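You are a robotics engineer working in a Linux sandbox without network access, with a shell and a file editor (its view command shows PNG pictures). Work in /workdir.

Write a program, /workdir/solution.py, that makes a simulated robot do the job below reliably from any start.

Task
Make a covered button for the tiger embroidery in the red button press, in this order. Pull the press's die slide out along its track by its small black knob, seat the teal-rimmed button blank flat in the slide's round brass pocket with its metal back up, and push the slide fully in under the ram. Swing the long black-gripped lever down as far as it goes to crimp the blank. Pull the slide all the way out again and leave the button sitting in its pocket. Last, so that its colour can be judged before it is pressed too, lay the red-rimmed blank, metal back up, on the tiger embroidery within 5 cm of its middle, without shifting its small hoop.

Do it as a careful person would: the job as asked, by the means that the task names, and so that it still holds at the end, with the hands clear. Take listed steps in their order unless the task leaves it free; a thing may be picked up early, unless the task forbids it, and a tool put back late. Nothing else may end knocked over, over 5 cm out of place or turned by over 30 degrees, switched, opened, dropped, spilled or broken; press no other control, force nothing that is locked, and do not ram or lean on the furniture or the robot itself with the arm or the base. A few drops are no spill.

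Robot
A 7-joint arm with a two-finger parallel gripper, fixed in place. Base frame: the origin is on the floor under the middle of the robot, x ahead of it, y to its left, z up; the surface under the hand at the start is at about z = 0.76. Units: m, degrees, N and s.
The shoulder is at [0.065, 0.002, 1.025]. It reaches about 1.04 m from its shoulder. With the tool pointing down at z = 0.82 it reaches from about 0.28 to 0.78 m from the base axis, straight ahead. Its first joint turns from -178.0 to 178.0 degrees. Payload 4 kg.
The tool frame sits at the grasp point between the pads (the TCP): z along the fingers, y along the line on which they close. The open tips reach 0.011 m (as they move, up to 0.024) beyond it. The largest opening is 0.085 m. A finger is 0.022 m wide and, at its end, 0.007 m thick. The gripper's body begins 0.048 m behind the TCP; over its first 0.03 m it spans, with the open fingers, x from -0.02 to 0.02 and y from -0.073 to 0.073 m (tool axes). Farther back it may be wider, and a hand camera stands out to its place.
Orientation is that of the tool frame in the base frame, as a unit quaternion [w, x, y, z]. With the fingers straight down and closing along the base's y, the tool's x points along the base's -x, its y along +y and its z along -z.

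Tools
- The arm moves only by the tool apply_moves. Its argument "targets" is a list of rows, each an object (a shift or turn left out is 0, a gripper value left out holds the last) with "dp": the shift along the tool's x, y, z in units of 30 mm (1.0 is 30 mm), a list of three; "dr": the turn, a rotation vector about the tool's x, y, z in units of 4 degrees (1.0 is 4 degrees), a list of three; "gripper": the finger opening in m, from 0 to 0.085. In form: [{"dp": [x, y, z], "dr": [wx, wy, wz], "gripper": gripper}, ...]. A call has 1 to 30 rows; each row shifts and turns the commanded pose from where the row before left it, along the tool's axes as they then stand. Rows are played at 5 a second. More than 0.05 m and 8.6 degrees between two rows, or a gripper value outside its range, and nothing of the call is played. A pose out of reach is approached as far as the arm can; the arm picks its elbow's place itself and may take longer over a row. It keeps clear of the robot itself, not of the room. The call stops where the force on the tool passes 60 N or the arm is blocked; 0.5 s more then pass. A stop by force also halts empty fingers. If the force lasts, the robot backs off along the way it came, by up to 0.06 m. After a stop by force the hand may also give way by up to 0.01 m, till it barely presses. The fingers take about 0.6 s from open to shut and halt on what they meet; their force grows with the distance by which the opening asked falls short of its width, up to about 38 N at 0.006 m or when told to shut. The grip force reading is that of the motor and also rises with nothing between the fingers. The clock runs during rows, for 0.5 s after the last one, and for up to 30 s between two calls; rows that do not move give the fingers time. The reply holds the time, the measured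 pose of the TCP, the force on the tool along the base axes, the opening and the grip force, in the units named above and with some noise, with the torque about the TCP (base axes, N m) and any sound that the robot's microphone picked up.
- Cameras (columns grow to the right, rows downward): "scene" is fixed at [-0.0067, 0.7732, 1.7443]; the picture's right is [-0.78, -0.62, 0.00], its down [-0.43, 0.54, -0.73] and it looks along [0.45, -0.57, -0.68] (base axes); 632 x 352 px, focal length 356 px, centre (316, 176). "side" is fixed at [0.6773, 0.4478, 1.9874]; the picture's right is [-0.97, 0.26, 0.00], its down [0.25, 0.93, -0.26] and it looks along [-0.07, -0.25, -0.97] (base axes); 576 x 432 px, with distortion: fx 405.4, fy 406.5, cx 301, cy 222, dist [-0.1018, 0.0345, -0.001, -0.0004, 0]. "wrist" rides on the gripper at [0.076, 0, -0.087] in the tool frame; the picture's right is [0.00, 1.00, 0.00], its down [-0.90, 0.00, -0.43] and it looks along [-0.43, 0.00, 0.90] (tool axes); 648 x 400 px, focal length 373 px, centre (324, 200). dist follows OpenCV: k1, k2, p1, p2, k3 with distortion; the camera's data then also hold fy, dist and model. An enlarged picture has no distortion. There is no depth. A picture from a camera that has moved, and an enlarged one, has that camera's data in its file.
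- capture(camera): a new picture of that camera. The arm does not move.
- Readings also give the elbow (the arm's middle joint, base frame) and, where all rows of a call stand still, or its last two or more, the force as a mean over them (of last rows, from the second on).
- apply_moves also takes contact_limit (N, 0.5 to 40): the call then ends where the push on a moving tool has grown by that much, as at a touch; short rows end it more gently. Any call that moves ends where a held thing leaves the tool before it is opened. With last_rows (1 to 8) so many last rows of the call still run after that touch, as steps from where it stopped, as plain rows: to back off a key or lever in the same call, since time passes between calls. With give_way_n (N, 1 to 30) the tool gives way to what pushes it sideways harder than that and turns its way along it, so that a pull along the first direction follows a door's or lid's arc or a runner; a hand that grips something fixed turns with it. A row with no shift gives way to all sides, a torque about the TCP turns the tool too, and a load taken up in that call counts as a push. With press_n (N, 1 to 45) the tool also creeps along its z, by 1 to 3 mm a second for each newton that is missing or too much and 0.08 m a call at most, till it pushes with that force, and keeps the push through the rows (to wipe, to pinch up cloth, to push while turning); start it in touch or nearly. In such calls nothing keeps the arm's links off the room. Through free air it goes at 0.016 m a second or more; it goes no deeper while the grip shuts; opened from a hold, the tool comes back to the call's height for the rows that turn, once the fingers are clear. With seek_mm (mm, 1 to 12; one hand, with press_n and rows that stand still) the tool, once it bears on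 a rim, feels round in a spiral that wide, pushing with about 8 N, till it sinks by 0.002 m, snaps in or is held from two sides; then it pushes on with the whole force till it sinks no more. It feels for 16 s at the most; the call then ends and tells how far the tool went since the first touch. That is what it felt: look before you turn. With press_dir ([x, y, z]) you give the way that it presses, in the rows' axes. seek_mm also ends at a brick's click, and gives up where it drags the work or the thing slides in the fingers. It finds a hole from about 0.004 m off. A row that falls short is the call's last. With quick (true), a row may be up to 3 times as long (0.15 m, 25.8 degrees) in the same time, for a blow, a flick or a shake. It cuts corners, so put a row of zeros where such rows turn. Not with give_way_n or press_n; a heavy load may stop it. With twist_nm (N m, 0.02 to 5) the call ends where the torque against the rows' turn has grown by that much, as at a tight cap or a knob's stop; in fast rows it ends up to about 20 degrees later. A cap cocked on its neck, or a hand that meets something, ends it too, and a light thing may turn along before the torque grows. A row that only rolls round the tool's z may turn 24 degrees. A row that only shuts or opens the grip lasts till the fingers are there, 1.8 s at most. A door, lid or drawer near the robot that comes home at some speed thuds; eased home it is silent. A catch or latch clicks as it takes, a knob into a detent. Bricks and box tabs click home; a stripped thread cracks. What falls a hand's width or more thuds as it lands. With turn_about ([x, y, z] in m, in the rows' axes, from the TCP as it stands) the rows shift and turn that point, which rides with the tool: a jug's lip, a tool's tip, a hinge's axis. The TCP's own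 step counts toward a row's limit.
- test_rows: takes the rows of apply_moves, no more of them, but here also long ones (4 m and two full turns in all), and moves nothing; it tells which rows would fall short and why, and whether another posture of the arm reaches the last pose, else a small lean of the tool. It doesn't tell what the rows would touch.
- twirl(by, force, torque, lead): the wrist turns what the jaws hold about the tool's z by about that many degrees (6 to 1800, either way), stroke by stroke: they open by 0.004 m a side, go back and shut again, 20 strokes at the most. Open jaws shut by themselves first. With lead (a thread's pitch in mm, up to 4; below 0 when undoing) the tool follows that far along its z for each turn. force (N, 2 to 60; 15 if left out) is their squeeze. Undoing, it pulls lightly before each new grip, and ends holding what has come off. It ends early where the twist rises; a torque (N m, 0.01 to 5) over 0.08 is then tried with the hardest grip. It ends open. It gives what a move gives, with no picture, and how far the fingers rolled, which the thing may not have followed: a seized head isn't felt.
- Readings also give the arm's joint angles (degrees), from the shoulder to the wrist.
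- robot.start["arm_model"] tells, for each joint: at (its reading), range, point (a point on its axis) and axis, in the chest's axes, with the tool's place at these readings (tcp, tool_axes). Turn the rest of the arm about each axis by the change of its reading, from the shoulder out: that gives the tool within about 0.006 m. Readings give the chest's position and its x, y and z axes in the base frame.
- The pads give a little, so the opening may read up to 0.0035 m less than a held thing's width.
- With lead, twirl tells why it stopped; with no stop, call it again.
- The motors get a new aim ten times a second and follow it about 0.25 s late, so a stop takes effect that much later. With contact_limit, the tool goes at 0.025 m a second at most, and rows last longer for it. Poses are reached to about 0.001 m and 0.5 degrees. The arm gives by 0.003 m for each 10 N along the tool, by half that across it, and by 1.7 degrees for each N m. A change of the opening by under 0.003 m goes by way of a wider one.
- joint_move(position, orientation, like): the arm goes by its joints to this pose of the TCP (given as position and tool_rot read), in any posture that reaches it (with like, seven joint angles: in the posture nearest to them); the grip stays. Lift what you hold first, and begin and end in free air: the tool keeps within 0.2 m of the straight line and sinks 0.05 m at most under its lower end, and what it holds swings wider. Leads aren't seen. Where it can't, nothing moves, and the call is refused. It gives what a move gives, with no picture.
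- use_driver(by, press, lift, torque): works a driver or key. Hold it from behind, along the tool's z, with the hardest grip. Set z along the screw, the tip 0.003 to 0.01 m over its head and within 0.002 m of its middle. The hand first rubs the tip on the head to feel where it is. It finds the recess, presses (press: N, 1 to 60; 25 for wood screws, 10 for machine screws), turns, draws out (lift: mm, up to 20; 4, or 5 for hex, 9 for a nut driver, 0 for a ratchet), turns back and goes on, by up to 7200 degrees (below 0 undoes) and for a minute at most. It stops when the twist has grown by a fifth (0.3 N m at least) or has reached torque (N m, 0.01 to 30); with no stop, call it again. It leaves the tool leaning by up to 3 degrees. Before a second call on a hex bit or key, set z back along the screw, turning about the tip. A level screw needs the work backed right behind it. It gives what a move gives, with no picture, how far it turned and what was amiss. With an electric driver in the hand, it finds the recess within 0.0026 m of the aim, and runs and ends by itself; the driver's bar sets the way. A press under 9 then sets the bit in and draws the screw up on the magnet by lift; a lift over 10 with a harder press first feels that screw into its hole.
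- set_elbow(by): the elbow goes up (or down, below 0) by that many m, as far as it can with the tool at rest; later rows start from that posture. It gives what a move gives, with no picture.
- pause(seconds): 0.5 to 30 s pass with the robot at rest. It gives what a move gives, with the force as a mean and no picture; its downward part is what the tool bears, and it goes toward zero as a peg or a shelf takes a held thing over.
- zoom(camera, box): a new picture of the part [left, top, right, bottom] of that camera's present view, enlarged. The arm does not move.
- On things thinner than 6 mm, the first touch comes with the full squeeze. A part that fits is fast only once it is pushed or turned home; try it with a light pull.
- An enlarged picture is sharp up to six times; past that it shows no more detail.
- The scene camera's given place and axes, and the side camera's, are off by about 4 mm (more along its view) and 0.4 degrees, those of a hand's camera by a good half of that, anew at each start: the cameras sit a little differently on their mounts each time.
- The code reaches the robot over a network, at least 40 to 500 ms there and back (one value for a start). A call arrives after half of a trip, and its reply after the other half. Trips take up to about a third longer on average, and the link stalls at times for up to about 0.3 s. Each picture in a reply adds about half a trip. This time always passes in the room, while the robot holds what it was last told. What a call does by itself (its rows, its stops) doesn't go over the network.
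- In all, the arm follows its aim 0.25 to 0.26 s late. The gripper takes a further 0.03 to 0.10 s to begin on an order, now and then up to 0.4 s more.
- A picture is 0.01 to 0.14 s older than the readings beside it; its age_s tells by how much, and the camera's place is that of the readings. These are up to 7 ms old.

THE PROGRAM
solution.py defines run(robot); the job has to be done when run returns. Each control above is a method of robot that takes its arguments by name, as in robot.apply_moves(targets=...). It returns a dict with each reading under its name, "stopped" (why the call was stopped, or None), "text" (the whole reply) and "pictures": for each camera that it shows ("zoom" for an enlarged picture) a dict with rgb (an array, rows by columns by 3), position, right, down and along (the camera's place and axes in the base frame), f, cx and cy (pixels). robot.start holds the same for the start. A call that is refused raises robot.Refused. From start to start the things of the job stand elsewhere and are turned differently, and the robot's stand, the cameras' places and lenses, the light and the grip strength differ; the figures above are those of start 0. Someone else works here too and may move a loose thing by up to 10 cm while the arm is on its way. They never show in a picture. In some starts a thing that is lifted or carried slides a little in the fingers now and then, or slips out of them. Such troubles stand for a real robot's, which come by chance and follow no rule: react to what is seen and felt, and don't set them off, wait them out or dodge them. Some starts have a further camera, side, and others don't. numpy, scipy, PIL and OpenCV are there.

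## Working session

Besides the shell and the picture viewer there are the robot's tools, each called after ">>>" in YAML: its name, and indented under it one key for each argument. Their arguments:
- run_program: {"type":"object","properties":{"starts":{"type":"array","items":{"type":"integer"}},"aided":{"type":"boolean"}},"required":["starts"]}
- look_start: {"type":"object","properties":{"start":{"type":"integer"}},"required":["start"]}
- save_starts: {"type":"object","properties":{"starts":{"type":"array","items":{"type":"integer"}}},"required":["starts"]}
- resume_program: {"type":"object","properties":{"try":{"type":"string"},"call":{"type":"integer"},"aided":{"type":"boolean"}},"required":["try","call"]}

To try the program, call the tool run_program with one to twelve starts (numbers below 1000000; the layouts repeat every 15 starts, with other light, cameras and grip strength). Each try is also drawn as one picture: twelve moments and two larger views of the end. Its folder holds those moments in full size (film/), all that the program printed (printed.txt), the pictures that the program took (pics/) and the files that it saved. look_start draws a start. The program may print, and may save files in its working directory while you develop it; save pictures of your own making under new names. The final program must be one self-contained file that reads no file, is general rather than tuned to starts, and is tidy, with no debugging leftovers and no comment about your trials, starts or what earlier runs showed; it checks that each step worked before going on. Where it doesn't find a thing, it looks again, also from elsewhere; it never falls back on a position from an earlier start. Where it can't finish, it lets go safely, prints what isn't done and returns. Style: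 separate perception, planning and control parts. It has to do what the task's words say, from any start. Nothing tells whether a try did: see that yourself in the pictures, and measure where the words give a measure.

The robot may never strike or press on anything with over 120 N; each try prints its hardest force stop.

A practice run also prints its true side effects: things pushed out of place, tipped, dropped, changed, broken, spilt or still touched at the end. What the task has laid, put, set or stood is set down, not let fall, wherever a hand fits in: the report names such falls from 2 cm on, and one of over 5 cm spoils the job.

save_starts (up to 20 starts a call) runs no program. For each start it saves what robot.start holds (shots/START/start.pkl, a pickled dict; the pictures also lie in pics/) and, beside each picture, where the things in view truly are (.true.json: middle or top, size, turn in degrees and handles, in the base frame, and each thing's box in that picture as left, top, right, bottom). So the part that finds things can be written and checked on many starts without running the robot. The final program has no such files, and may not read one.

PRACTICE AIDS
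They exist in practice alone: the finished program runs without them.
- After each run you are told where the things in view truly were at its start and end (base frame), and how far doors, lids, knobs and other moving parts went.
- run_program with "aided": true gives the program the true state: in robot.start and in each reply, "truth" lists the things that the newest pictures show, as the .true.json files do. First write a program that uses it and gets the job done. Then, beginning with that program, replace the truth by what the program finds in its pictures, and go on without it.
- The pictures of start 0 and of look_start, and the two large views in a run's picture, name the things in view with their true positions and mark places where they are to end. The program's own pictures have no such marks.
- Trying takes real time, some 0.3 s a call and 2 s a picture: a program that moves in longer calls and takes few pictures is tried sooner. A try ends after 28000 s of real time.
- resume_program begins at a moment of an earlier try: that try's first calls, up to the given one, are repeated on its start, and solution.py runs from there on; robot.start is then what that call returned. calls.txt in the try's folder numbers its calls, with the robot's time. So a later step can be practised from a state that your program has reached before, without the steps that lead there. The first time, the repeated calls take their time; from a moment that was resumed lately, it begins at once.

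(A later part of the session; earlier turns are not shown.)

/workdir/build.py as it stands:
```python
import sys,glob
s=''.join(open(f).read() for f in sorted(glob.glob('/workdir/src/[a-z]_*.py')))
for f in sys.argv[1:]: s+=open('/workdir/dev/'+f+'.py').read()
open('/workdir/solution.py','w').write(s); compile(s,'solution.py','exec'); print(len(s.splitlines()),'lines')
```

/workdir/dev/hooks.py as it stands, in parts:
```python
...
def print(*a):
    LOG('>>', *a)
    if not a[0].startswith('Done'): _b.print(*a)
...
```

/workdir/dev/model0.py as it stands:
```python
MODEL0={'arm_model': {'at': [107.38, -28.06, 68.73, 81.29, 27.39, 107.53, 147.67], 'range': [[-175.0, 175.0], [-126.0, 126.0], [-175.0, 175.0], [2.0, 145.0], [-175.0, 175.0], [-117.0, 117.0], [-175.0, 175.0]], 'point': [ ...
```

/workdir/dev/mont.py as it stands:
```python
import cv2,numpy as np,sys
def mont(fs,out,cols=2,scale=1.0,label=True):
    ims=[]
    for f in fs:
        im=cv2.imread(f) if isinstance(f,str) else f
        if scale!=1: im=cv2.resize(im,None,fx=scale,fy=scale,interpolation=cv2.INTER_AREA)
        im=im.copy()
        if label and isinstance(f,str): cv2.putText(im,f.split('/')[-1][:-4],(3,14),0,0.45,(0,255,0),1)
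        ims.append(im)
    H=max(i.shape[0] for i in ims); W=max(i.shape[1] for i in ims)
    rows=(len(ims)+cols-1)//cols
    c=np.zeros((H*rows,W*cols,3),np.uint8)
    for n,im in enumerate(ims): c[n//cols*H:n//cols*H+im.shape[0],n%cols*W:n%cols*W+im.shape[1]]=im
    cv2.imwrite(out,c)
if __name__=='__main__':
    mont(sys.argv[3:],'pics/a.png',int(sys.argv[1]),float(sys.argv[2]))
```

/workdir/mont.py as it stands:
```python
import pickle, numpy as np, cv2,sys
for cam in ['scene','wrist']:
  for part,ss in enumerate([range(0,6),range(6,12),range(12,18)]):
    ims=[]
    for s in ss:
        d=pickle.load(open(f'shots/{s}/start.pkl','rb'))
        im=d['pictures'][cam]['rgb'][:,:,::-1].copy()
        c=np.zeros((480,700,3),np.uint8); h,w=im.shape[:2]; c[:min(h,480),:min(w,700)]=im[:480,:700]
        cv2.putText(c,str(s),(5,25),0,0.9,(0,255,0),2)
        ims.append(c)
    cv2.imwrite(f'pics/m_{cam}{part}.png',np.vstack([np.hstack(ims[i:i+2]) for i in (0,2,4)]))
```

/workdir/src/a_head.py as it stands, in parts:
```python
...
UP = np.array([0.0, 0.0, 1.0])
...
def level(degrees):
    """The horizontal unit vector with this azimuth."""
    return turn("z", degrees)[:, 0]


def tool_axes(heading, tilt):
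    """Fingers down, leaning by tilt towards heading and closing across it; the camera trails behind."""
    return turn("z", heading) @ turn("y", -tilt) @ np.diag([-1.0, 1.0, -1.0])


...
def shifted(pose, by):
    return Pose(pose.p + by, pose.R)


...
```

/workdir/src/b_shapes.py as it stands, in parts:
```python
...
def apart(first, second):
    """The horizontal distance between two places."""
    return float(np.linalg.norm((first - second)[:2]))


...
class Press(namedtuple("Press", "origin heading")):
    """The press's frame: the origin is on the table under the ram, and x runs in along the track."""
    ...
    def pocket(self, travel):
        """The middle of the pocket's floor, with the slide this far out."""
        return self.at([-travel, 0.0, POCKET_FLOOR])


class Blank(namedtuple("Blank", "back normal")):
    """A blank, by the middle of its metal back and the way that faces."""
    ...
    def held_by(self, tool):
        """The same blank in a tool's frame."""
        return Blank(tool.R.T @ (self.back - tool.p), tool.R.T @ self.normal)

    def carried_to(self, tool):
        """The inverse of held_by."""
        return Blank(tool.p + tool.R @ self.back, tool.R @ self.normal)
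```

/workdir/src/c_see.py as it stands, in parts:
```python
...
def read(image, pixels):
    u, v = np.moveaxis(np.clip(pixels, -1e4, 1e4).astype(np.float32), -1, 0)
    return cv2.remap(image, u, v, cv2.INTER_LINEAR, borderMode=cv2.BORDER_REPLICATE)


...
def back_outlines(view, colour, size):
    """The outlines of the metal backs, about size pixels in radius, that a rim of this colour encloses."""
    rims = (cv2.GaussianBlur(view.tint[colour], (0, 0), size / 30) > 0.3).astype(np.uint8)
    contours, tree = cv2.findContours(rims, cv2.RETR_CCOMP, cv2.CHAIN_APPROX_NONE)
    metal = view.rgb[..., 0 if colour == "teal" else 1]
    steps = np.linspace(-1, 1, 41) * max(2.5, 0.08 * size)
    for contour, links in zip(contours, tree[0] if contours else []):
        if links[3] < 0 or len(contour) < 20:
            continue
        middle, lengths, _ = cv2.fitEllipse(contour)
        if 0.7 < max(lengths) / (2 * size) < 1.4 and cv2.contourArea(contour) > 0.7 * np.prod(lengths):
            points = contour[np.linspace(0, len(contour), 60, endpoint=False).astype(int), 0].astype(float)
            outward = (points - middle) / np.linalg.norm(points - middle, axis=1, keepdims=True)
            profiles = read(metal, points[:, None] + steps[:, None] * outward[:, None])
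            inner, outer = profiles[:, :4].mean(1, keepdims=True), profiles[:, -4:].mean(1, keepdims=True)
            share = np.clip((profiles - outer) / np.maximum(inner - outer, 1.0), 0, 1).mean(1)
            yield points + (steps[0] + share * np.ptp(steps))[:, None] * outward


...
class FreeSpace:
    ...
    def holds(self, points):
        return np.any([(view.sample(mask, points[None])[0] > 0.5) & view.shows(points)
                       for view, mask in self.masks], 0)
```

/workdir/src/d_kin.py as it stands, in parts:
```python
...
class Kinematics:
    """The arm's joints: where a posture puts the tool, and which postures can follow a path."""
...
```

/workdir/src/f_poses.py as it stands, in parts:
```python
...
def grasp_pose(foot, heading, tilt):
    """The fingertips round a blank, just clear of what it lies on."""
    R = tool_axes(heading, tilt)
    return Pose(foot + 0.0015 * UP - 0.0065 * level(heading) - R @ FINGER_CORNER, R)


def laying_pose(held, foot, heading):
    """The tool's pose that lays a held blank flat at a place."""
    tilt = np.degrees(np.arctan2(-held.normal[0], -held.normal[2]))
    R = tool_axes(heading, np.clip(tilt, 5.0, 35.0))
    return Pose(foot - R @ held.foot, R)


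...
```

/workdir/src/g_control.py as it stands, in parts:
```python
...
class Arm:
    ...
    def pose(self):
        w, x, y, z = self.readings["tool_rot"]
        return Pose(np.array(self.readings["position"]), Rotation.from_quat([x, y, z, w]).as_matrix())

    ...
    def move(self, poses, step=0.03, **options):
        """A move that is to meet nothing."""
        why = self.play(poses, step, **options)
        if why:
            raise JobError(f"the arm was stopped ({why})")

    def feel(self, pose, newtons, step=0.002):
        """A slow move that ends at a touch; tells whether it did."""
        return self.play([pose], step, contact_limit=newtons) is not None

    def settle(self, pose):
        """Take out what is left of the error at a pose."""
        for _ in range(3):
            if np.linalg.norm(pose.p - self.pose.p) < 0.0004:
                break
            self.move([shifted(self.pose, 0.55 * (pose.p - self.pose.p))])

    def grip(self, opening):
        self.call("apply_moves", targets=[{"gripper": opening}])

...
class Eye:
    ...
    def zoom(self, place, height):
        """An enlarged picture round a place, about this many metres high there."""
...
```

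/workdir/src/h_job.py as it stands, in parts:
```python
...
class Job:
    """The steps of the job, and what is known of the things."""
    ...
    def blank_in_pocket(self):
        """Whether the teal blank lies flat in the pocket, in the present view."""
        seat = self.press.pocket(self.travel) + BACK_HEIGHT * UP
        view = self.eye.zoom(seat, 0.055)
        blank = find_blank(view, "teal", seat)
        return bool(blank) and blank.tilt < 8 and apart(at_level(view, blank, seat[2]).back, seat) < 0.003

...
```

```bash
cd /workdir && wc -l src/*; cut -c1-230 runs/011_start0/log.txt | grep -v truth | head -215
```

```text
   77 src/a_head.py
   73 src/b_shapes.py
  261 src/c_see.py
   89 src/d_kin.py
   77 src/e_route.py
  124 src/f_poses.py
  109 src/g_control.py
  302 src/h_job.py
 1112 total
       route ('cost 1.17', array([-67.2,  15.1,   0.1,  78.8,  -0. ,  86.1,   7.3]), 'option', [0], 'heading 120') 0.3s q [107.4 -28.1  68.7  81.3  27.4 107.5 147.7]
  1   3.1 apply_m {'n': 11} [ 449.3  -19.1 1099.7] F [0.5, -0.5, 0.6] o 0.0851 0.1 
  2  12.3 joint_m {} [ 224.8 -389.9 1100.1] F [0.7, 0.0, 0.1] o 0.0851 0.0 
  3  15.2 apply_m {'n': 11} [ 226.5 -390.5 1318.4] F [0.3, 0.0, -0.1] o 0.0851 0.0 
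  4  15.2 capture {} [ 226.5 -390.5 1318.4] F [0.3, 0.0, -0.1] o 0.0851 0.0 
       spot_press None
       spot_hoop None
       spot_blanks teal []
       spot_blanks red []
       route ('cost 0.00', None, 'option', [0], 'heading 160') 0.0s q [-65.4  -4.2   5.7  69.3  -5.9  81.9  10.2]
  5  22.3 apply_m {'n': 10} [ 422.1 -151.7 1318.6] F [-0.1, 0.4, 0.8] o 0.0851 0.1 
  6  22.3 capture {} [ 422.1 -151.7 1318.6] F [-0.1, 0.4, 0.8] o 0.0851 0.1 
       spot_press Press[855.7  16.8 760. ] 0.00
       spot_hoop None
       spot_blanks teal [[303.4 129.4 769. ]]
  7  22.3 zoom {'box': [134, 333, 242, 400]} [ 422.1 -151.7 1318.6] F [-0.1, 0.4, 0.8] o 0.0851 0.1 
       find_blank teal Blank[304.5 127.2 777.3] tilt 1.8
       at_level Blank[302.9 130.8 769. ] tilt 1.8
       spot_blanks red []
       route ('cost 0.00', None, 'option', [0], 'heading -160') 0.0s q [-26.7  -8.4  -1.3  72.9  -3.1  82.1   5.2]
  8  28.2 apply_m {'n': 10} [ 420.6  156.8 1319.1] F [-0.6, 0.2, 0.4] o 0.0851 0.1 
  9  28.2 capture {} [ 420.6  156.8 1319.1] F [-0.6, 0.2, 0.4] o 0.0851 0.1 
       spot_hoop [607.4 561.9 772. ]
       spot_blanks red [[359.8 408.5 769. ], [632.8 558.5 769. ], [601.3 570.5 769. ]]
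 10  28.2 zoom {'box': [124, 211, 232, 278]} [ 420.6  156.8 1319.1] F [-0.6, 0.2, 0.4] o 0.0851 0.1 
       find_blank red Blank[360.4 407.5 775.1] tilt 1.0
       at_level Blank[359.7 409.8 769. ] tilt 1.0
       route ('cost 0.08', None, 'option', [1], 'heading 0') 0.3s q [ -8.8  -8.8 -25.2  72.   -5.4  82.4   1.8]
 11  36.9 apply_m {'n': 26} [729.8  13.8 954.1] F [0.3, 0.3, -0.8] o 0.0851 0.0 
 12  36.9 capture {} [729.8  13.8 954.1] F [0.3, 0.3, -0.8] o 0.0851 0.0 
       fit_press [Press[860.8   7.8 760.1] 0.03, [ 0.  -0.6  1.7] [26.  1.  1.]]
       route ('cost 0.13', None, 'option', [1], 'heading -10') 0.0s q [-12.3  47.3 -31.5  59.4  27.1  65.4 163.8]
 13  40.2 apply_m {'n': 11} [709.6  36.6 881.2] F [0.3, -0.2, -0.2] o 0.0851 0.1 
 14  40.2 capture {} [709.6  36.6 881.2] F [0.3, -0.2, -0.2] o 0.0851 0.1 
       fit_press [Press[861.4   8.5 760.2] 0.12, [-0.  -0.7  2.5] [18. 11. -1.]]
       route ('cost 0.00', None, 'option', [0], 'heading -40') 0.0s q [  7.1  37.7  -1.6  98.2  51.   14.7 115.5]
 15  43.5 apply_m {'n': 11} [753.   81.  943.8] F [1.0, 0.3, 0.0] o 0.0851 0.1 
 16  43.5 capture {} [753.   81.  943.8] F [1.0, 0.3, 0.0] o 0.0851 0.1 
       fit_press [Press[860.6  10.8 760.4] 0.21, [ 1.6 -1.   1.6] [20. 22. -8.]]
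>> Done: find the press.
       route ('cost 0.00', None, 'option', [2], 'heading -10') 0.3s q [  7.3  53.3 -13.3  44.2  23.7  75.4 120.9]
 17  46.9 apply_m {'n': 10} [750.7  20.2 914.7] F [0.0, -0.9, 0.3] o 0.0851 0.0 
 18  46.9 capture {} [750.7  20.2 914.7] F [0.0, -0.9, 0.3] o 0.0851 0.0 
       fit_press [Press[860.5  10.7 760.7] 0.17, [ 1.7 -0.5  1.2] [26. 19. -5.]]
       slide_travel -0.0008
       route ('cost 0.00', None, 'option', [0], 'heading 0') 0.0s q [ -6.3  53.8 -23.8  49.9  23.2  69.8 157.2]
 19  50.0 apply_m {'n': 10} [700.4   9.  941.4] F [0.0, -0.4, 0.3] o 0.0851 0.1 
 20  51.3 apply_m {'n': 1, 'g': 0.04} [700.4   8.8 941.5] F [0.1, 0.0, 0.0] o 0.0405 0.1 
 21  53.0 apply_m {'n': 5} [800.2  11.7 840.4] F [0.7, -0.4, 0.6] o 0.0405 0.1 
 22  54.9 apply_m {'contact_limit': 8, 'n': 6} [811.2  10.9 813.2] F [-0.3, 0.4, -0.1] o 0.0405 0.0 
 23  55.9 apply_m {'n': 1} [811.8   9.5 812.7] F [-0.1, 0.2, -0.8] o 0.0405 0.1 
 24  56.8 apply_m {'n': 1} [813.4   9.9 813.7] F [0.5, -0.2, 0.8] o 0.0405 0.0 
 25  57.7 apply_m {'n': 1} [813.1  11.9 813.5] F [0.0, 0.0, -0.1] o 0.0405 0.0 
 26  58.8 apply_m {'n': 1, 'g': 0.0} [813.2  10.  813.2] F [-0.4, -2.4, -0.1] o 0.016 37.6 
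 27  63.3 apply_m {'contact_limit': 8, 'n': 18} [733.1  10.  813.3] F [2.2, -2.4, -0.6] o 0.016 38.1 stopped in row 18: the force on the tool changed by as much as was asked; the commanded pose now lies on the row's line, as far a
 28  64.4 apply_m {'n': 1, 'g': 0.04} [733.1  12.  813.7] F [0.4, 0.7, -0.2] o 0.0401 0.0 
 29  66.1 apply_m {'n': 5} [699.2   7.5 939.8] F [0.0, -0.8, 0.5] o 0.0401 0.1 
       route ('cost 0.00', None, 'option', [2], 'heading -10') 0.2s q [-15.8  34.9 -26.1  90.8  31.9  30.2 154.3]
 30  69.0 apply_m {'n': 10} [751.8  21.2 915.4] F [-0.4, -0.2, -0.3] o 0.0401 0.1 
 31  69.0 capture {} [751.8  21.2 915.4] F [-0.4, -0.2, -0.3] o 0.0401 0.1 
       fit_press [Press[860.5  10.7 760.8] 0.19, [ 1.8 -0.4  1.2] [26. 18. -6.]]
       slide_travel 0.0810
>> Done: pull the slide out.
       least_tilt 15.0000
 32  70.7 apply_m {'n': 1, 'g': 0.085} [751.6  21.1 915.4] F [0.0, -0.5, 0.0] o 0.0853 0.0 
       route ('cost 0.00', None, 'option', [1], 'heading 153') 0.0s q [ -6.2  54.5 -25.2  48.7  24.7  71.2 156.5]
 33  77.6 apply_m {'n': 30} [321.  134.3 991.6] F [-0.5, 1.1, -0.2] o 0.0853 0.0 
 34  79.1 apply_m {'n': 4} [275.4 146.3 997.6] F [0.3, -0.6, 0.3] o 0.0853 0.0 
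 35  79.1 capture {} [275.4 146.3 997.6] F [0.3, -0.6, 0.3] o 0.0853 0.0 
       spot_blanks teal [[305.1 125.9 769. ]]
 36  79.1 zoom {'box': [256, 152, 398, 240]} [275.4 146.3 997.6] F [0.3, -0.6, 0.3] o 0.0853 0.0 
       find_blank teal Blank[305.5 126.1 791.1] tilt 18.6
       at_level Blank[305.7 125.7 769. ] tilt 18.6
 37  81.4 apply_m {'n': 1, 'g': 0.04} [275.5 146.4 997.6] F [0.1, 0.4, -0.3] o 0.0404 0.1 
       costs -180:0.1 -170:0.1 -160:0.1 -150:0.2 -140:0.2 -130:0.2 -119:0.6 -109:0.3 -100:1.7 -89:2.1 -80:4.0 -70:7.0 -59:7.4 -50:7.9 -40:10.0 -30:10.4 -20:7.1 -10:10.1 0:8.2 10:9.3 20:7.3 30:8.6 40:9.8 50:8.9 59:6.5 70:6.9 80:5.3
       route ('cost 0.00', None, 'option', [33], 'heading 150') 0.1s q [-16.2 -13.2 -66.3 125.8  16.2  54.9 -85.9]
 38  84.6 apply_m {'n': 12} [309.1 127.  832.4] F [0.0, 0.5, 1.0] o 0.0404 0.0 
 39  84.6 zoom {'box': [216, 109, 440, 248]} [309.1 127.  832.4] F [0.0, 0.5, 1.0] o 0.0404 0.0 
       find_blank teal Blank[306.3 125.6 771. ] tilt 2.6
       at_level Blank[304.9 126.3 769. ] tilt 2.6
 40  87.1 apply_m {'contact_limit': 4, 'n': 7} [306.  122.8 799.7] F [-0.1, 0.5, -0.1] o 0.0404 0.1 
 41  88.0 apply_m {'n': 1} [306.2 124.9 800.2] F [0.9, 0.1, 0.4] o 0.0404 0.1 
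 42  88.9 apply_m {'n': 1} [306.2 124.9 800.2] F [1.1, 0.3, -0.1] o 0.0404 0.2 
 43  89.8 apply_m {'n': 1} [307.1 125.6 801.2] F [-0.1, -0.1, 0.2] o 0.0404 0.0 
 44  91.6 apply_m {'contact_limit': 3, 'n': 5} [305.4 125.5 787.5] F [-1.1, -0.4, -0.2] o 0.0404 0.2 
 45  92.5 apply_m {'n': 1} [306.  125.3 786. ] F [-0.1, 0.5, 0.0] o 0.0404 0.0 
 46  93.4 apply_m {'n': 1} [306.8 125.9 787.3] F [0.6, 0.6, -1.0] o 0.0404 0.0 
 47  94.3 apply_m {'n': 1} [306.3 124.9 785.6] F [0.0, -1.2, 0.6] o 0.0404 0.0 
 48  95.5 apply_m {'n': 1, 'g': 0.0} [306.4 124.8 785.9] F [-1.0, -0.4, -0.8] o 0.0289 37.8 
 49  95.5 zoom {'box': [224, 204, 416, 322]} [306.4 124.8 785.9] F [-1.0, -0.4, -0.8] o 0.0289 37.8 
       find_blank teal Blank[304.8 126.1 769.5] tilt 3.9
       at_level Blank[304.2 126.4 769. ] tilt 3.9
 50  97.5 apply_m {'n': 5} [306.5 124.6 832.8] F [-0.3, 0.7, -0.7] o 0.0289 38.0 
       route ('cost 0.00', None, 'option', [0], 'heading 0') 0.1s q [-14.4  30.9 -39.2 125.5  11.1  39.7 -61.4]
 51 104.3 apply_m {'n': 30} [641.   26.5 940.6] F [0.2, 0.4, 0.2] o 0.0289 37.8 
 52 106.2 apply_m {'n': 6} [701.1   9.8 942. ] F [0.0, 0.2, -0.3] o 0.0289 38.1 
 53 108.5 apply_m {'n': 8} [776.4  12.3 853. ] F [0.3, 0.6, 0.7] o 0.0289 37.9 
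 54 108.5 capture {} [776.4  12.3 853. ] F [0.3, 0.6, 0.7] o 0.0289 37.9 
       fit_press [Press[860.6  10.7 760.8] 0.12, [ 2.2 -0.3  1.2] [27. 10. -4.]]
       slide_travel 0.0816
 55 108.5 zoom {'box': [225, 205, 416, 323]} [776.4  12.3 853. ] F [0.3, 0.6, 0.7] o 0.0289 37.9 
       find_blank teal Blank[778.6  12.8 836.6] tilt 1.9
       at_level Blank[779.2  12.8 836.1] tilt 1.9
 56 111.4 apply_m {'contact_limit': 4, 'n': 7} [777.2   8.3 820.9] F [0.0, 0.2, -0.2] o 0.0289 36.9 
 57 112.3 apply_m {'n': 1} [776.7  10.8 822.4] F [0.5, -0.2, -0.1] o 0.0289 37.9 
 58 113.3 apply_m {'n': 1} [776.7  10.7 822.2] F [0.3, -0.1, 0.1] o 0.0289 38.0 
 59 114.2 apply_m {'n': 1} [776.5   9.4 821.6] F [0.2, -0.2, -0.7] o 0.0289 37.8 
 60 117.0 apply_m {'contact_limit': 2.5, 'n': 18} [777.1   8.9 815.3] F [-0.4, 0.0, 0.8] o 0.0289 38.0 stopped in row 10: the force on the tool changed by as much as was asked; the commanded pose now lies on the row's line, as far
 61 118.1 apply_m {'n': 1, 'g': 0.04} [777.1   8.9 815.2] F [0.3, -0.5, 1.1] o 0.0408 0.0 
 62 119.8 apply_m {'n': 5} [775.4   9.4 860.5] F [0.3, 1.0, -0.8] o 0.0408 0.0 
 63 119.8 zoom {'box': [223, 118, 425, 243]} [775.4   9.4 860.5] F [0.3, 1.0, -0.8] o 0.0408 0.0 
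       find_blank teal Blank[779.   10.5 796.1] tilt 1.1
       at_level Blank[779.9  10.5 794.8] tilt 1.1
>> Done: seat the teal blank in the pocket.
       route ('cost 1.19', array([-46.9,  23.8, -72.1,  83.3,  22.6,  89.1, 156.1]), 'option', [0], 'heading 0') 0.3s q [-20.6  71.1 -72.3  53.5  71.4  75.4 149.9]
 64 122.8 apply_m {'n': 26} [ 776.2   10.9 1085.8] F [-0.5, -0.2, 0.5] o 0.0408 0.0 
 65 127.1 joint_m {} [ 449.2    6.4 1099.9] F [0.2, -0.6, -1.5] o 0.0408 0.2 
 66 129.8 apply_m {'n': 10} [702.1   5.1 938.2] F [-0.6, -0.6, 0.5] o 0.0408 0.0 
 67 130.8 apply_m {'n': 1, 'g': 0.04} [702.1   5.  938.5] F [0.6, 0.2, 0.0] o 0.0408 0.0 
 68 132.3 apply_m {'n': 4} [717.7  15.  839.5] F [0.3, -0.5, 0.2] o 0.0408 0.1 
 69 134.2 apply_m {'contact_limit': 8, 'n': 6} [728.   10.5 815.4] F [0.4, -0.6, 0.4] o 0.0408 0.0 
 70 135.1 apply_m {'n': 1} [729.7   9.9 813.9] F [-0.7, 0.4, 0.5] o 0.0408 0.1 
 71 136.1 apply_m {'n': 1} [729.7   9.9 813.4] F [0.1, 0.1, 0.0] o 0.0408 0.1 
 72 137.0 apply_m {'n': 1} [730.7  10.4 813.5] F [-1.2, 0.4, -0.1] o 0.0408 0.0 
 73 138.1 apply_m {'n': 1, 'g': 0.0} [730.7   9.9 813.4] F [-0.1, -2.0, 0.0] o 0.016 38.1 
 74 142.6 apply_m {'contact_limit': 8, 'n': 18} [810.5   9.9 813.6] F [-1.6, -2.6, -0.5] o 0.016 37.9 stopped in row 18: the force on the tool changed by as much as was asked; the commanded pose now lies on the row's line, as far 
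 75 143.7 apply_m {'n': 1, 'g': 0.04} [810.5  10.7 814.4] F [-0.4, -0.1, 0.9] o 0.04 0.0 
 76 145.8 apply_m {'n': 6} [700.9  12.9 941.6] F [-0.9, 0.0, 0.0] o 0.04 0.0 
       route ('cost 0.00', None, 'option', [0], 'heading 0') 0.0s q [-27.1  41.5 -48.9  89.9  56.4  39.9 136.1]
 77 148.5 apply_m {'n': 10} [750.3   8.5 914.3] F [-0.1, -0.4, 0.5] o 0.04 0.1 
 78 148.5 capture {} [750.3   8.5 914.3] F [-0.1, -0.4, 0.5] o 0.04 0.1 
       fit_press [Press[860.5  10.6 760.8] 0.12, [ 2.2 -0.3  1.1] [26.  9. -4.]]
       slide_travel -0.0006
>> Done: push the slide in.
       route ('cost 0.25', None, 'option', [0], 'heading 0') 0.0s q [-15.6  59.5 -50.2  49.3  45.2  75.7 159.5]
 79 151.6 apply_m {'n': 10} [ 732.8  -24.9 1116.1] F [-0.9, 0.0, 0.6] o 0.04 0.0 
 80 152.8 apply_m {'n': 1, 'g': 0.06} [ 732.8  -24.9 1116.2] F [-0.2, 0.3, -0.8] o 0.0601 0.0 
 81 154.2 apply_m {'n': 3} [ 799.9  -21.3 1114.9] F [0.5, -0.7, -0.3] o 0.0601 0.0 
 82 159.0 apply_m {'contact_limit': 10, 'n': 11} [ 885.2  -23.6 1056.9] F [0.1, 0.8, 0.0] o 0.0601 0.0 
 83 159.9 apply_m {'n': 1} [ 884.5  -23.1 1058.5] F [-0.2, -0.1, -0.4] o 0.0601 0.0 
 84 160.8 apply_m {'n': 1} [ 884.5  -23.2 1058.2] F [0.1, 0.1, 0.1] o 0.0601 0.1 
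 85 161.7 apply_m {'n': 1} [ 883.9  -24.6 1058.9] F [1.3, -0.8, 0.6] o 0.0601 0.1 
 86 163.1 apply_m {'n': 1, 'g': 0.0} [ 884.1  -24.  1059.1] F [0.6, -0.9, 1.6] o 0.0237 38.6 
 87 165.5 apply_m {'n': 8} [ 801.   -23.9 1041.3] F [5.1, 1.8, 0.1] o 0.0237 37.4 
 88 167.6 apply_m {'n': 7} [743.6 -24.  993.9] F [5.6, 2.2, 0.0] o 0.0237 37.2 
 89 169.1 apply_m {'n': 4} [722.2 -24.  956.6] F [2.2, 3.5, 3.4] o 0.0237 37.9 
 90 170.5 apply_m {'n': 3} [715.  -24.2 935.3] F [6.0, 2.3, 2.1] o 0.0237 37.8 
 91 171.6 apply_m {'n': 2} [712.4 -24.  923.6] F [5.6, 2.1, 3.5] o 0.0237 38.0 
 92 172.5 apply_m {'n': 1} [711.8 -24.1 921.1] F [6.5, 3.7, 7.3] o 0.0237 37.6 
 93 173.4 apply_m {'n': 1} [711.7 -24.1 920.3] F [5.3, 3.0, 14.0] o 0.0237 38.1 
 94 174.3 apply_m {'n': 1} [711.5 -24.1 919.8] F [4.0, 3.5, 20.0] o 0.0237 37.8 
 95 175.3 apply_m {'n': 1} [711.2 -24.  919. ] F [1.7, 3.1, 29.0] o 0.0237 37.8 
 96 176.2 apply_m {'n': 1} [711.1 -24.  918.3] F [-0.1, 2.7, 34.8] o 0.0237 37.7 
       lever_angle 82.5165
 97 181.7 apply_m {'n': 23} [ 874.3  -23.9 1059.6] F [-0.7, 2.2, 3.0] o 0.0237 37.9 
 98 182.8 apply_m {'n': 1, 'g': 0.06} [ 874.5  -24.3 1058.3] F [0.0, 0.8, 0.4] o 0.0597 0.1 
 99 184.9 apply_m {'n': 7} [ 732.7  -24.7 1115.9] F [-1.3, -0.9, -1.9] o 0.0597 0.0 
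>> Done: crimp the blank.
       route ('cost 0.00', None, 'option', [0], 'heading 0') 0.0s q [-35.4  25.  -45.7  94.7  59.4  18.4 132.7]
100 187.7 apply_m {'n': 10} [698.7  12.2 941.5] F [0.1, 0.4, 0.7] o 0.0597 0.1 
101 188.8 apply_m {'n': 1, 'g': 0.04} [698.7  12.1 941.5] F [-0.6, -0.3, 0.3] o 0.0396 0.1 
102 190.8 apply_m {'n': 5} [797.9  10.9 840.5] F [0.1, -0.3, -0.8] o 0.0396 0.1 
103 192.9 apply_m {'contact_limit': 8, 'n': 7} [813.3   8.8 812.7] F [-0.2, 1.0, 0.1] o 0.0396 0.0 
104 193.8 apply_m {'n': 1} [813.2  10.3 814.1] F [0.3, -0.6, -0.4] o 0.0396 0.0 
105 194.8 apply_m {'n': 1} [813.1  10.  812.6] F [-0.3, 0.1, 0.1] o 0.0396 0.0 
106 195.7 apply_m {'n': 1} [812.3  10.9 813.6] F [0.0, 0.0, -0.4] o 0.0396 0.0 
107 196.8 apply_m {'n': 1, 'g': 0.0} [812.3   9.9 813.9] F [-0.1, -2.1, -0.6] o 0.0156 38.0 
108 201.3 apply_m {'contact_limit': 8, 'n': 18} [732.3   9.8 813.8] F [0.7, 0.0, 0.5] o 0.0156 38.1 stopped in row 18: the force on the tool changed by as much as was asked; the commanded pose now lies on the row's line, as far al
109 202.5 apply_m {'n': 1, 'g': 0.04} [731.7  11.  812.7] F [0.7, 0.1, -0.1] o 0.04 0.0 
110 204.3 apply_m {'n': 5} [701.6  11.2 942.5] F [0.6, 0.2, 0.2] o 0.04 0.0 
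       route ('cost 0.00', None, 'option', [0], 'heading 0') 0.0s q [-26.   40.4 -46.   89.6  52.9  38.6 138.8]
111 207.1 apply_m {'n': 10} [750.4   9.7 913. ] F [-0.3, -0.4, 0.5] o 0.04 0.1 
112 207.1 capture {} [750.4   9.7 913. ] F [-0.3, -0.4, 0.5] o 0.04 0.1 
       fit_press [Press[860.5  10.6 760.9] 0.12, [ 2.2 -0.3  1.1] [27.  9. -4.]]
       slide_travel 0.0810
113 207.1 zoom {'box': [248, 131, 396, 222]} [750.4   9.7 913. ] F [-0.3, -0.4, 0.5] o 0.04 0.1 
       find_blank teal Blank[778.4  10.3 797.1] tilt 0.4
       at_level Blank[779.8  10.3 794.9] tilt 0.4
>> Done: pull the slide out again.
       least_tilt 20.0000
114 209.1 apply_m {'n': 1, 'g': 0.085} [750.3   9.4 913.2] F [-0.1, -0.5, 0.4] o 0.085 0.1 
       route ('cost 0.00', None, 'option', [0], 'heading -131') 0.0s q [-15.2  58.8 -47.6  49.7  42.6  74.6 160.3]
115 215.2 apply_m {'n': 26} [338.4 385.3 996.9] F [-0.2, -0.3, 0.6] o 0.085 0.1 
116 215.2 capture {} [338.4 385.3 996.9] F [-0.2, -0.3, 0.6] o 0.085 0.1 
       spot_blanks red [[364.9 407.8 769. ]]
117 215.2 zoom {'box': [256, 151, 398, 239]} [338.4 385.3 996.9] F [-0.2, -0.3, 0.6] o 0.085 0.1 
       find_blank red Blank[364.4 407.6 767.2] tilt 5.0
       at_level Blank[364.4 407.7 769. ] tilt 5.0
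118 217.5 apply_m {'n': 1, 'g': 0.04} [338.5 385.2 996.8] F [0.2, 0.1, 0.0] o 0.0404 0.0 
       costs -180:0.1 -170:0.1 -160:0.1 -150:0.1 -140:0.0 -130:0.0 -119:0.0 -109:0.1 -100:0.1 -89:0.1 -80:0.2 -70:0.2 -59:0.2 -50:0.2 -40:1.2 -30:0.3 -20:1.6 -10:1.4 0:2.5 10:1.0 20:1.9 30:0.8 40:0.5 50:0.9 59:0.5 70:0.5 80:0.4 90
       route ('cost 0.00', None, 'option', [5], 'heading -130') 0.1s q [ 40.5  11.2 -18.3 110.3  13.1  34.6 -17.8]
119 220.7 apply_m {'n': 12} [366.3 409.7 830.6] F [0.0, 1.0, 0.5] o 0.0404 0.1 
120 220.7 zoom {'box': [206, 102, 437, 245]} [366.3 409.7 830.6] F [0.0, 1.0, 0.5] o 0.0404 0.1 
       find_blank red Blank[364.3 407.6 769.5] tilt 2.7
       at_level Blank[364.  407.2 769. ] tilt 2.7
121 222.9 apply_m {'contact_limit': 4, 'n': 6} [368.3 412.4 801.9] F [0.1, -1.2, 0.6] o 0.0404 0.0 
122 223.8 apply_m {'n': 1} [366.8 411.1 801.9] F [0.4, 0.2, -0.6] o 0.0404 0.1 
123 224.8 apply_m {'n': 1} [366.8 411.3 801.2] F [-0.4, -0.3, 1.2] o 0.0404 0.1 
124 225.7 apply_m {'n': 1} [365.8 410.4 801.1] F [-0.2, 0.8, -0.2] o 0.0404 0.1 
125 227.4 apply_m {'contact_limit': 3, 'n': 5} [367.2 409.8 786.2] F [0.9, 1.2, 0.0] o 0.0404 0.1 
126 228.3 apply_m {'n': 1} [367.2 409.9 786.7] F [-0.7, -0.1, -0.4] o 0.0404 0.1 
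127 229.2 apply_m {'n': 1} [366.4 410.7 786.6] F [-0.2, -0.2, 0.6] o 0.0404 0.0 
128 230.2 apply_m {'n': 1} [366.8 410.9 787.4] F [0.1, 0.1, 0.2] o 0.0404 0.1 
129 231.3 apply_m {'n': 1, 'g': 0.0} [366.8 411.  787.6] F [0.4, 0.2, 0.8] o 0.0288 37.6 
130 231.3 zoom {'box': [228, 202, 417, 318]} [366.8 411.  787.6] F [0.4, 0.2, 0.8] o 0.0288 37.6 
       find_blank red Blank[364.  407.9 769.7] tilt 3.1
       at_level Blank[363.3 407.1 769. ] tilt 3.1
131 233.4 apply_m {'n': 5} [366.5 411.1 833.1] F [-0.1, -0.8, -0.9] o 0.0288 37.3 
       route ('cost 0.00', None, 'option', [0], 'heading 73') 0.0s q [ 45.7  55.5 -15.4  63.2  10.2  82.9  -9.8]
132 239.7 apply_m {'n': 28} [597.1 528.5 921.9] F [0.9, -0.4, -0.2] o 0.0288 37.9 
133 239.7 capture {} [597.1 528.5 921.9] F [0.9, -0.4, -0.2] o 0.0288 37.9 
       spot_hoop [614.3 562.5 772. ]
134 239.7 zoom {'box': [227, 203, 415, 319]} [597.1 528.5 921.9] F [0.9, -0.4, -0.2] o 0.0288 37.9 
       find_blank red None
>> Setback (lay the red blank on the embroidery): the red blank has slipped.
```

```bash
cd /workdir && ls runs/011_start0/pics | grep png | tr '\n' ' '; python3 dev/mont.py 2 1 runs/011_start0/pics/{133_wrist,134_zoom,055_zoom,063_zoom,113_zoom,036_zoom}.png
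```

```text
000_scene.png 000_side.png 000_wrist.png 005_wrist.png 008_wrist.png 009_zoom.png 012_wrist.png 013_zoom.png 016_wrist.png 018_wrist.png 021_wrist.png 023_wrist.png 040_wrist.png 045_wrist.png 046_zoom.png 050_zoom.png 062_zoom.png 068_wrist.png 069_zoom.png 079_zoom.png 097_wrist.png 137_wrist.png 138_zoom.png 141_wrist.png 143_zoom.png 146_zoom.png 157_zoom.png 161_wrist.png 162_zoom.png 166_wrist.png 167_zoom.png 171_wrist.png 172_zoom.png 177_wrist.png 178_zoom.png [ WARN:0@0.015] global loadsave.cpp:275 findDecoder imread_('runs/011_start0/pics/133_wrist.png'): can't open/read file: check file path/integrity
Traceback (most recent call last):
  File "/workdir/dev/mont.py", line 16, in <module>
    mont(sys.argv[3:],'pics/a.png',int(sys.argv[1]),float(sys.argv[2]))
    ~~~~^^^^^^^^^^^^^^^^^^^^^^^^^^^^^^^^^^^^^^^^^^^^^^^^^^^^^^^^^^^^^^^
  File "/workdir/dev/mont.py", line 7, in mont
    im=im.copy()
       ^^^^^^^
AttributeError: 'NoneType' object has no attribute 'copy'
```

View /workdir/pics/a.png

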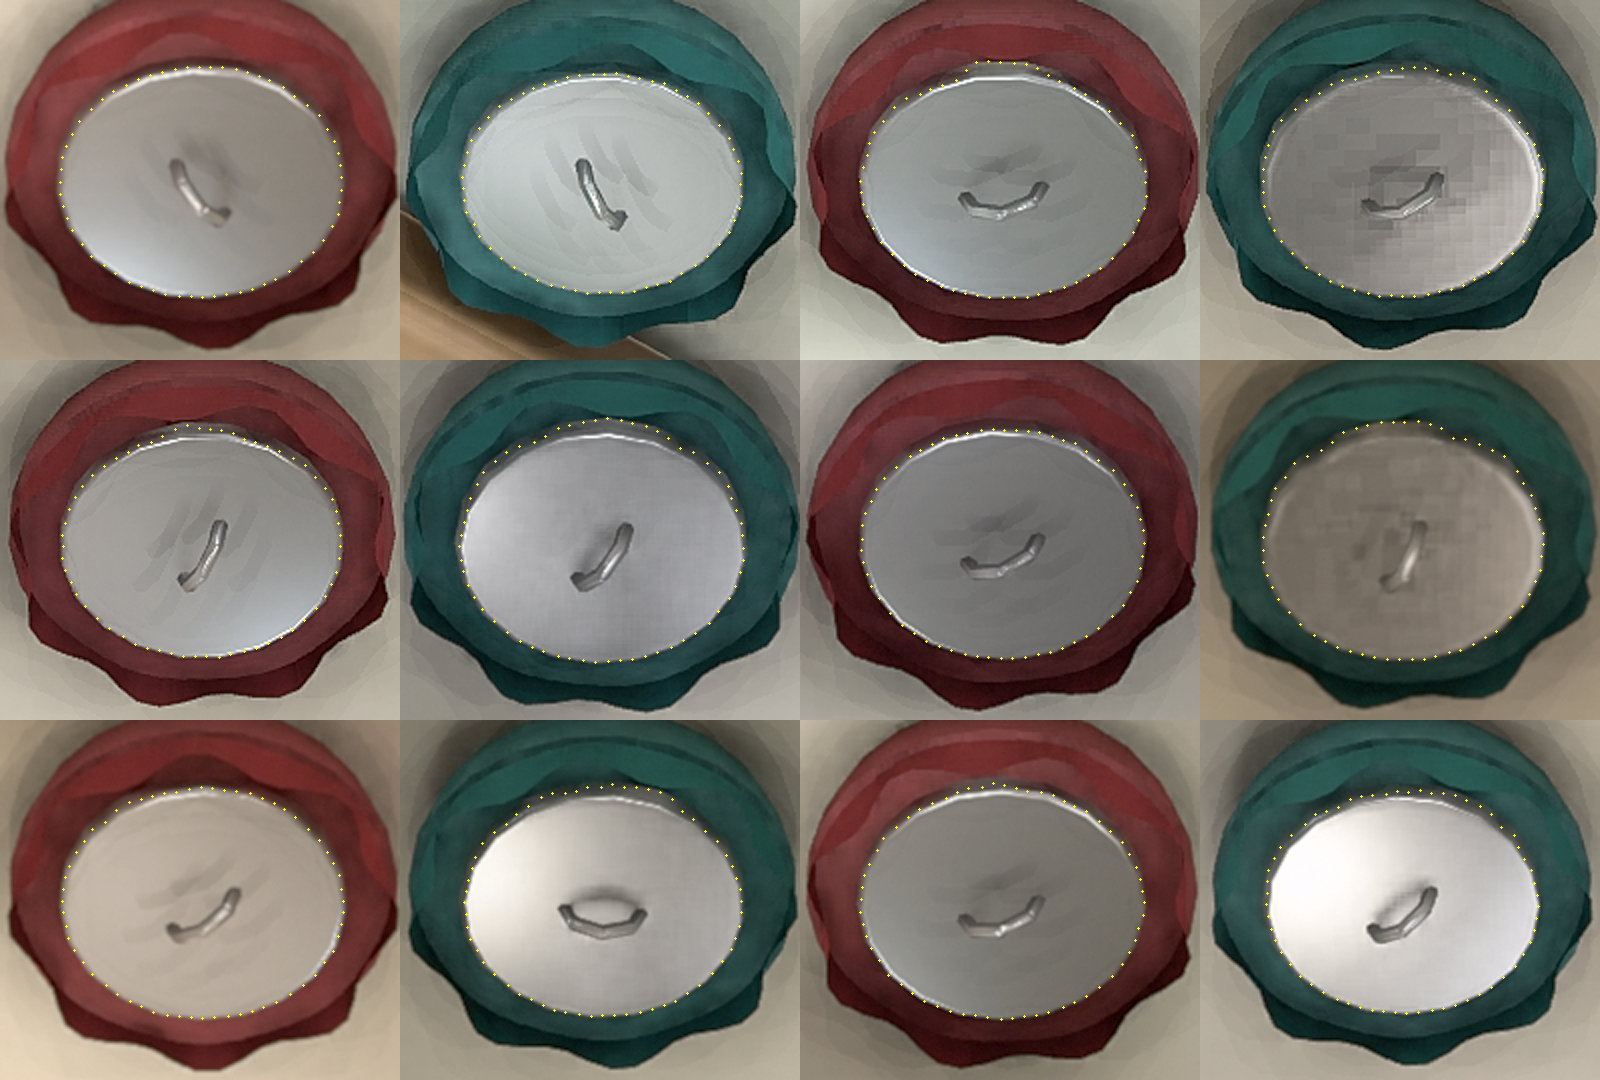

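```bash
cd /workdir && python3 dev/mont.py 2 1 runs/011_start0/pics/{161_wrist,162_zoom,069_zoom,079_zoom,138_zoom,046_zoom}.png
```

```text
(no output)
```

View /workdir/pics/a.png

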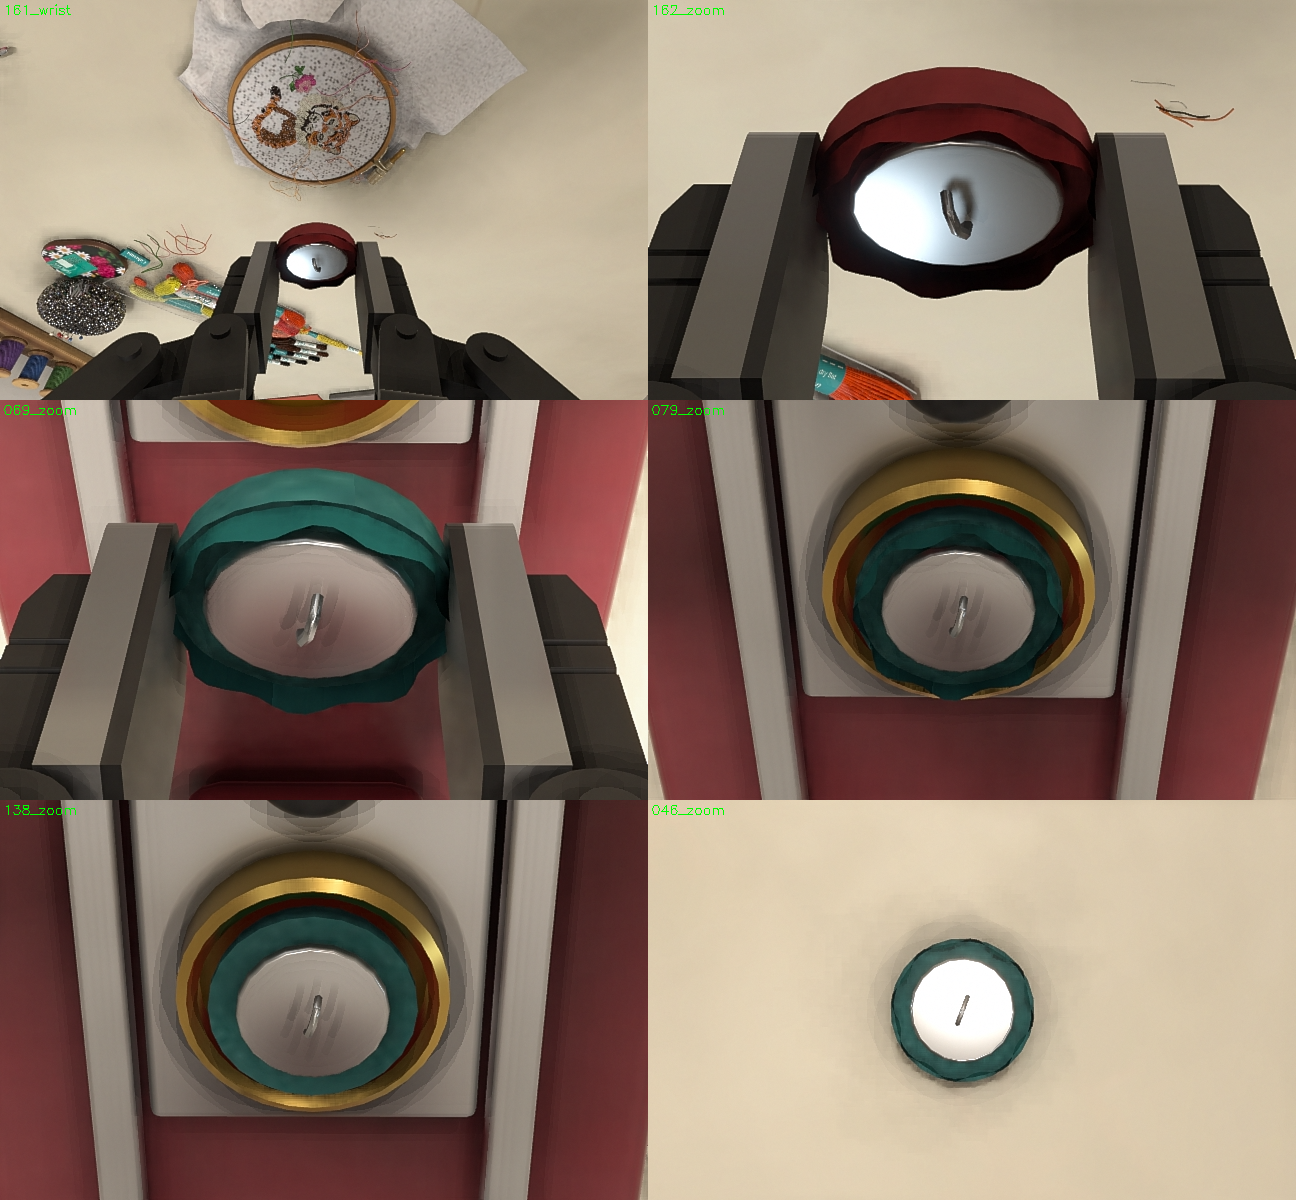

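```bash
cd /workdir && sed -n '50,58p' runs/011_start0/calls.txt; python3 - <<'E'
s=open('src/c_see.py').read()
s=s.replace('''    rims = (cv2.GaussianBlur(view.tint[colour], (0, 0), size / 30) > 0.3).astype(np.uint8)
    contours, tree = cv2.findContours(rims, cv2.RETR_CCOMP, cv2.CHAIN_APPROX_NONE)
''','''    tint, bright = (cv2.GaussianBlur(image, (0, 0), size / 30) for image in (view.tint[colour], view.rgb.max(2)))
    rims = ((tint > 0.3) | (bright < 24)).astype(np.uint8)
    contours, tree = cv2.findContours(rims, cv2.RETR_CCOMP, cv2.CHAIN_APPROX_NONE)
''')
s=s.replace('''        if 0.7 < max(lengths) / (2 * size) < 1.4 and cv2.contourArea(contour) > 0.7 * np.prod(lengths):
            points = contour[np.linspace(0, len(contour), 60, endpoint=False).astype(int), 0].astype(float)
            outward = (points - middle) / np.linalg.norm(points - middle, axis=1, keepdims=True)
''','''        points = contour[np.linspace(0, len(contour), 60, endpoint=False).astype(int), 0].astype(float)
        outward = (points - middle) / np.linalg.norm(points - middle, axis=1, keepdims=True)
        if (0.7 < max(lengths) / (2 * size) < 1.4 and cv2.contourArea(contour) > 0.7 * np.prod(lengths)
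                and np.mean(read(tint, (middle + 1.15 * (points - middle))[None]) > 0.3) > 0.3):
''')
open('src/c_see.py','w').write(s)
E
cat > dev/resume.py <<'E'

# ---- resume support ----
E
cat dev/model0.py >> dev/resume.py; cat >> dev/resume.py <<'E'

_K = Kinematics.__init__
Kinematics.__init__ = lambda self, start: _K(self, start if 'arm_model' in start else MODEL0)
def truth(job, name): return [t for t in job.arm.readings['truth'] if t['name'] == name]
E
cat > dev/x1.py <<'E'
def run(robot):
    job = Job(robot); arm = job.arm
    job.press = Press(np.array([0.86, 0.01, 0.76]), 0.0); job.travel = 0.08; job.eye.mount = np.array([.0022, -.0003, 0.0, .26, .1, -.04])
    R = tool_axes(0, 15)
    def tb(): return min(truth(job, 'button blank'), key=lambda t: apart(np.array(t['centre']), job.press.pocket(0.08)))
    for dx, dy in OFFS:
        job.eye.zoom(arm.pose.p + 0.02 * R[:, 2], 0.05); t = tb()
        job.held = Blank(np.array(t['centre']) + 0.002 * UP, UP).held_by(arm.pose)
        _b.print('held', t['tilt'], job.held.back * 1000)
        goal = laying_pose(job.held, job.press.pocket(0.08) + [dx / 1000, dy / 1000, 0.010], 0.0)
        arm.move([goal], 0.005); arm.settle(goal); arm.settle(goal)
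        arm.feel(shifted(arm.pose, -0.012 * UP), 2.5, 0.001)
        at = (job.held.carried_to(arm.pose).foot - job.press.pocket(0.08)) * 1000
        low = arm.pose
        arm.grip(0.04); arm.move([shifted(arm.pose, 0.045 * UP)], 0.01)
        ok = job.blank_in_pocket(); t = tb()
        _b.print(dx, dy, 'released at', at, '->', ok, t['centre'], t['tilt'], t['foot_top_z'])
        g = grasp_pose(np.array([*t['centre'][:2], 0.7895]), 0.0, 15.0); g = shifted(g, 0.002 * level(0))
        arm.move([shifted(g, 0.006 * UP)], 0.005); arm.settle(shifted(g, 0.006 * UP)); arm.feel(shifted(arm.pose, -0.010 * UP), 2.5, 0.001)
        arm.grip(0.0); arm.move([shifted(arm.pose, 0.03 * UP)], 0.005) if arm.holds(0.0287) else None
        if not arm.holds(0.0287): _b.print('regrasp failed', arm.readings['opening']); return
OFFS = [(2, 0), (-2, 0), (0, 2), (3, 0), (-3, 0), (0, -3), (4.5, 0), (-4.5, 0), (0, 4.5)]
E
python3 build.py hooks resume x1
```

```text
50 97.5 s apply_moves
51 104.3 s apply_moves
52 106.2 s apply_moves
53 108.5 s apply_moves
54 108.8 s capture
55 109.2 s zoom
56 111.4 s apply_moves
57 112.3 s apply_moves
58 113.3 s apply_moves
1183 lines
```

>>> resume_program:
  try: "011_start0"
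  call: 54
  aided: true

```text
start 0: the program ran to its end; ended at 130 s after 18 calls; force stops 0; side effects: button blank teal is still touched; press lever was not taken as far as it goes; button blank teal does not stay where it was left; press die does not stay where it was left; picture: runs/012_start0/film.png
truly, at the start (base frame, m): die slide middle [0.849, 0.01, 0.78], slid to 0.0 (shut 0.0, open 0.08); button blank middle [0.306, 0.126, 0.767], turned 133.0 degrees; press die top [0.86, 0.01, 0.784], turned -90.0 degrees; press lever middle [0.887, -0.024, 0.984], turned to -0.0 degrees (shut 0.0, open 90.0); button blank middle [0.365, 0.408, 0.767], turned 71.0 degrees; tiger embroidery hoop middle [0.613, 0.565, 0.767], turned 10.0 degrees; winder crank middle [0.534, -0.03, 0.823], turned to 0.0 degrees (shut 0.0, open 360.0); winder chuck middle [0.565, 0.07, 0.806], turned to 0.0 degrees (shut 0.0, open 360.0)
truly, at the end (base frame, m): die slide middle [0.774, 0.01, 0.78], slid to 0.0753 (shut 0.0, open 0.08); button blank middle [0.784, 0.008, 0.795], turned -12.0 degrees; press die top [0.785, 0.01, 0.784], turned -90.0 degrees; press lever middle [0.887, -0.024, 0.984], turned to -0.0 degrees (shut 0.0, open 90.0); button blank middle [0.365, 0.408, 0.767], turned 71.0 degrees; tiger embroidery hoop middle [0.613, 0.565, 0.767], turned 10.0 degrees; press ram middle [0.86, 0.01, 0.874], slid to 0.0 (shut -0.001, open 0.031); button blank middle [0.745, 0.16, 0.767], turned -10.0 degrees; empty spool middle [0.665, 0.15, 0.78], turned -90.0 degrees; empty spool middle [0.68, 0.195, 0.78], turned -90.0 degrees; winder chuck middle [0.565, 0.07, 0.806], turned to 0.0 degrees (shut 0.0, open 360.0); winder crank middle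 [0.534, -0.03, 0.823], turned to 0.0 degrees (shut 0.0, open 360.0); floss bobbin middle [0.902, 0.245, 0.767], turned -87.0 degrees; floss cone middle [0.565, 0.18, 0.824], turned -90.0 degrees; floss bobbin middle [0.755, 0.295, 0.763], turned -105.0 degrees; floss cone middle [1.07, 0.08, 0.808], turned -90.0 degrees
truly, parts that move: die slide slides from 0 (shut) to 80 (open) mm: 0 at the start, 0 to 80 on the way, 75.3 at the end; press lever turns from 0 (shut) to 90 (open) degrees: -0 at the start, -0 to -0 on the way, -0 at the end; winder crank turns from 0 (shut) to 360 (open) degrees: 0 at the start, 0 to 0 on the way, 0 at the end; winder chuck turns from 0 (shut) to 360 (open) degrees: 0 at the start, 0 to 0 on the way, 0 at the end; press ram slides from -1 (shut) to 31 (open) mm: 0 at the start, 0 to 0 on the way, 0 at the end; bobbin box lid turns from 0 (shut) to 100 (open) degrees: -0 at the start, -0 to -0 on the way, -0 at the end; practice hoop screw turns from -360 (shut) to 0 (open) degrees: 0 at the start, 0 to 0 on the way, 0 at the end
held 2 [ 3.4 -0.2 16.9]
2 0 released at [1.8 0.5 4. ] -> True [0.78, 0.009, 0.793] 0 [0.785, 0.8]
regrasp failed 0.0168
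```

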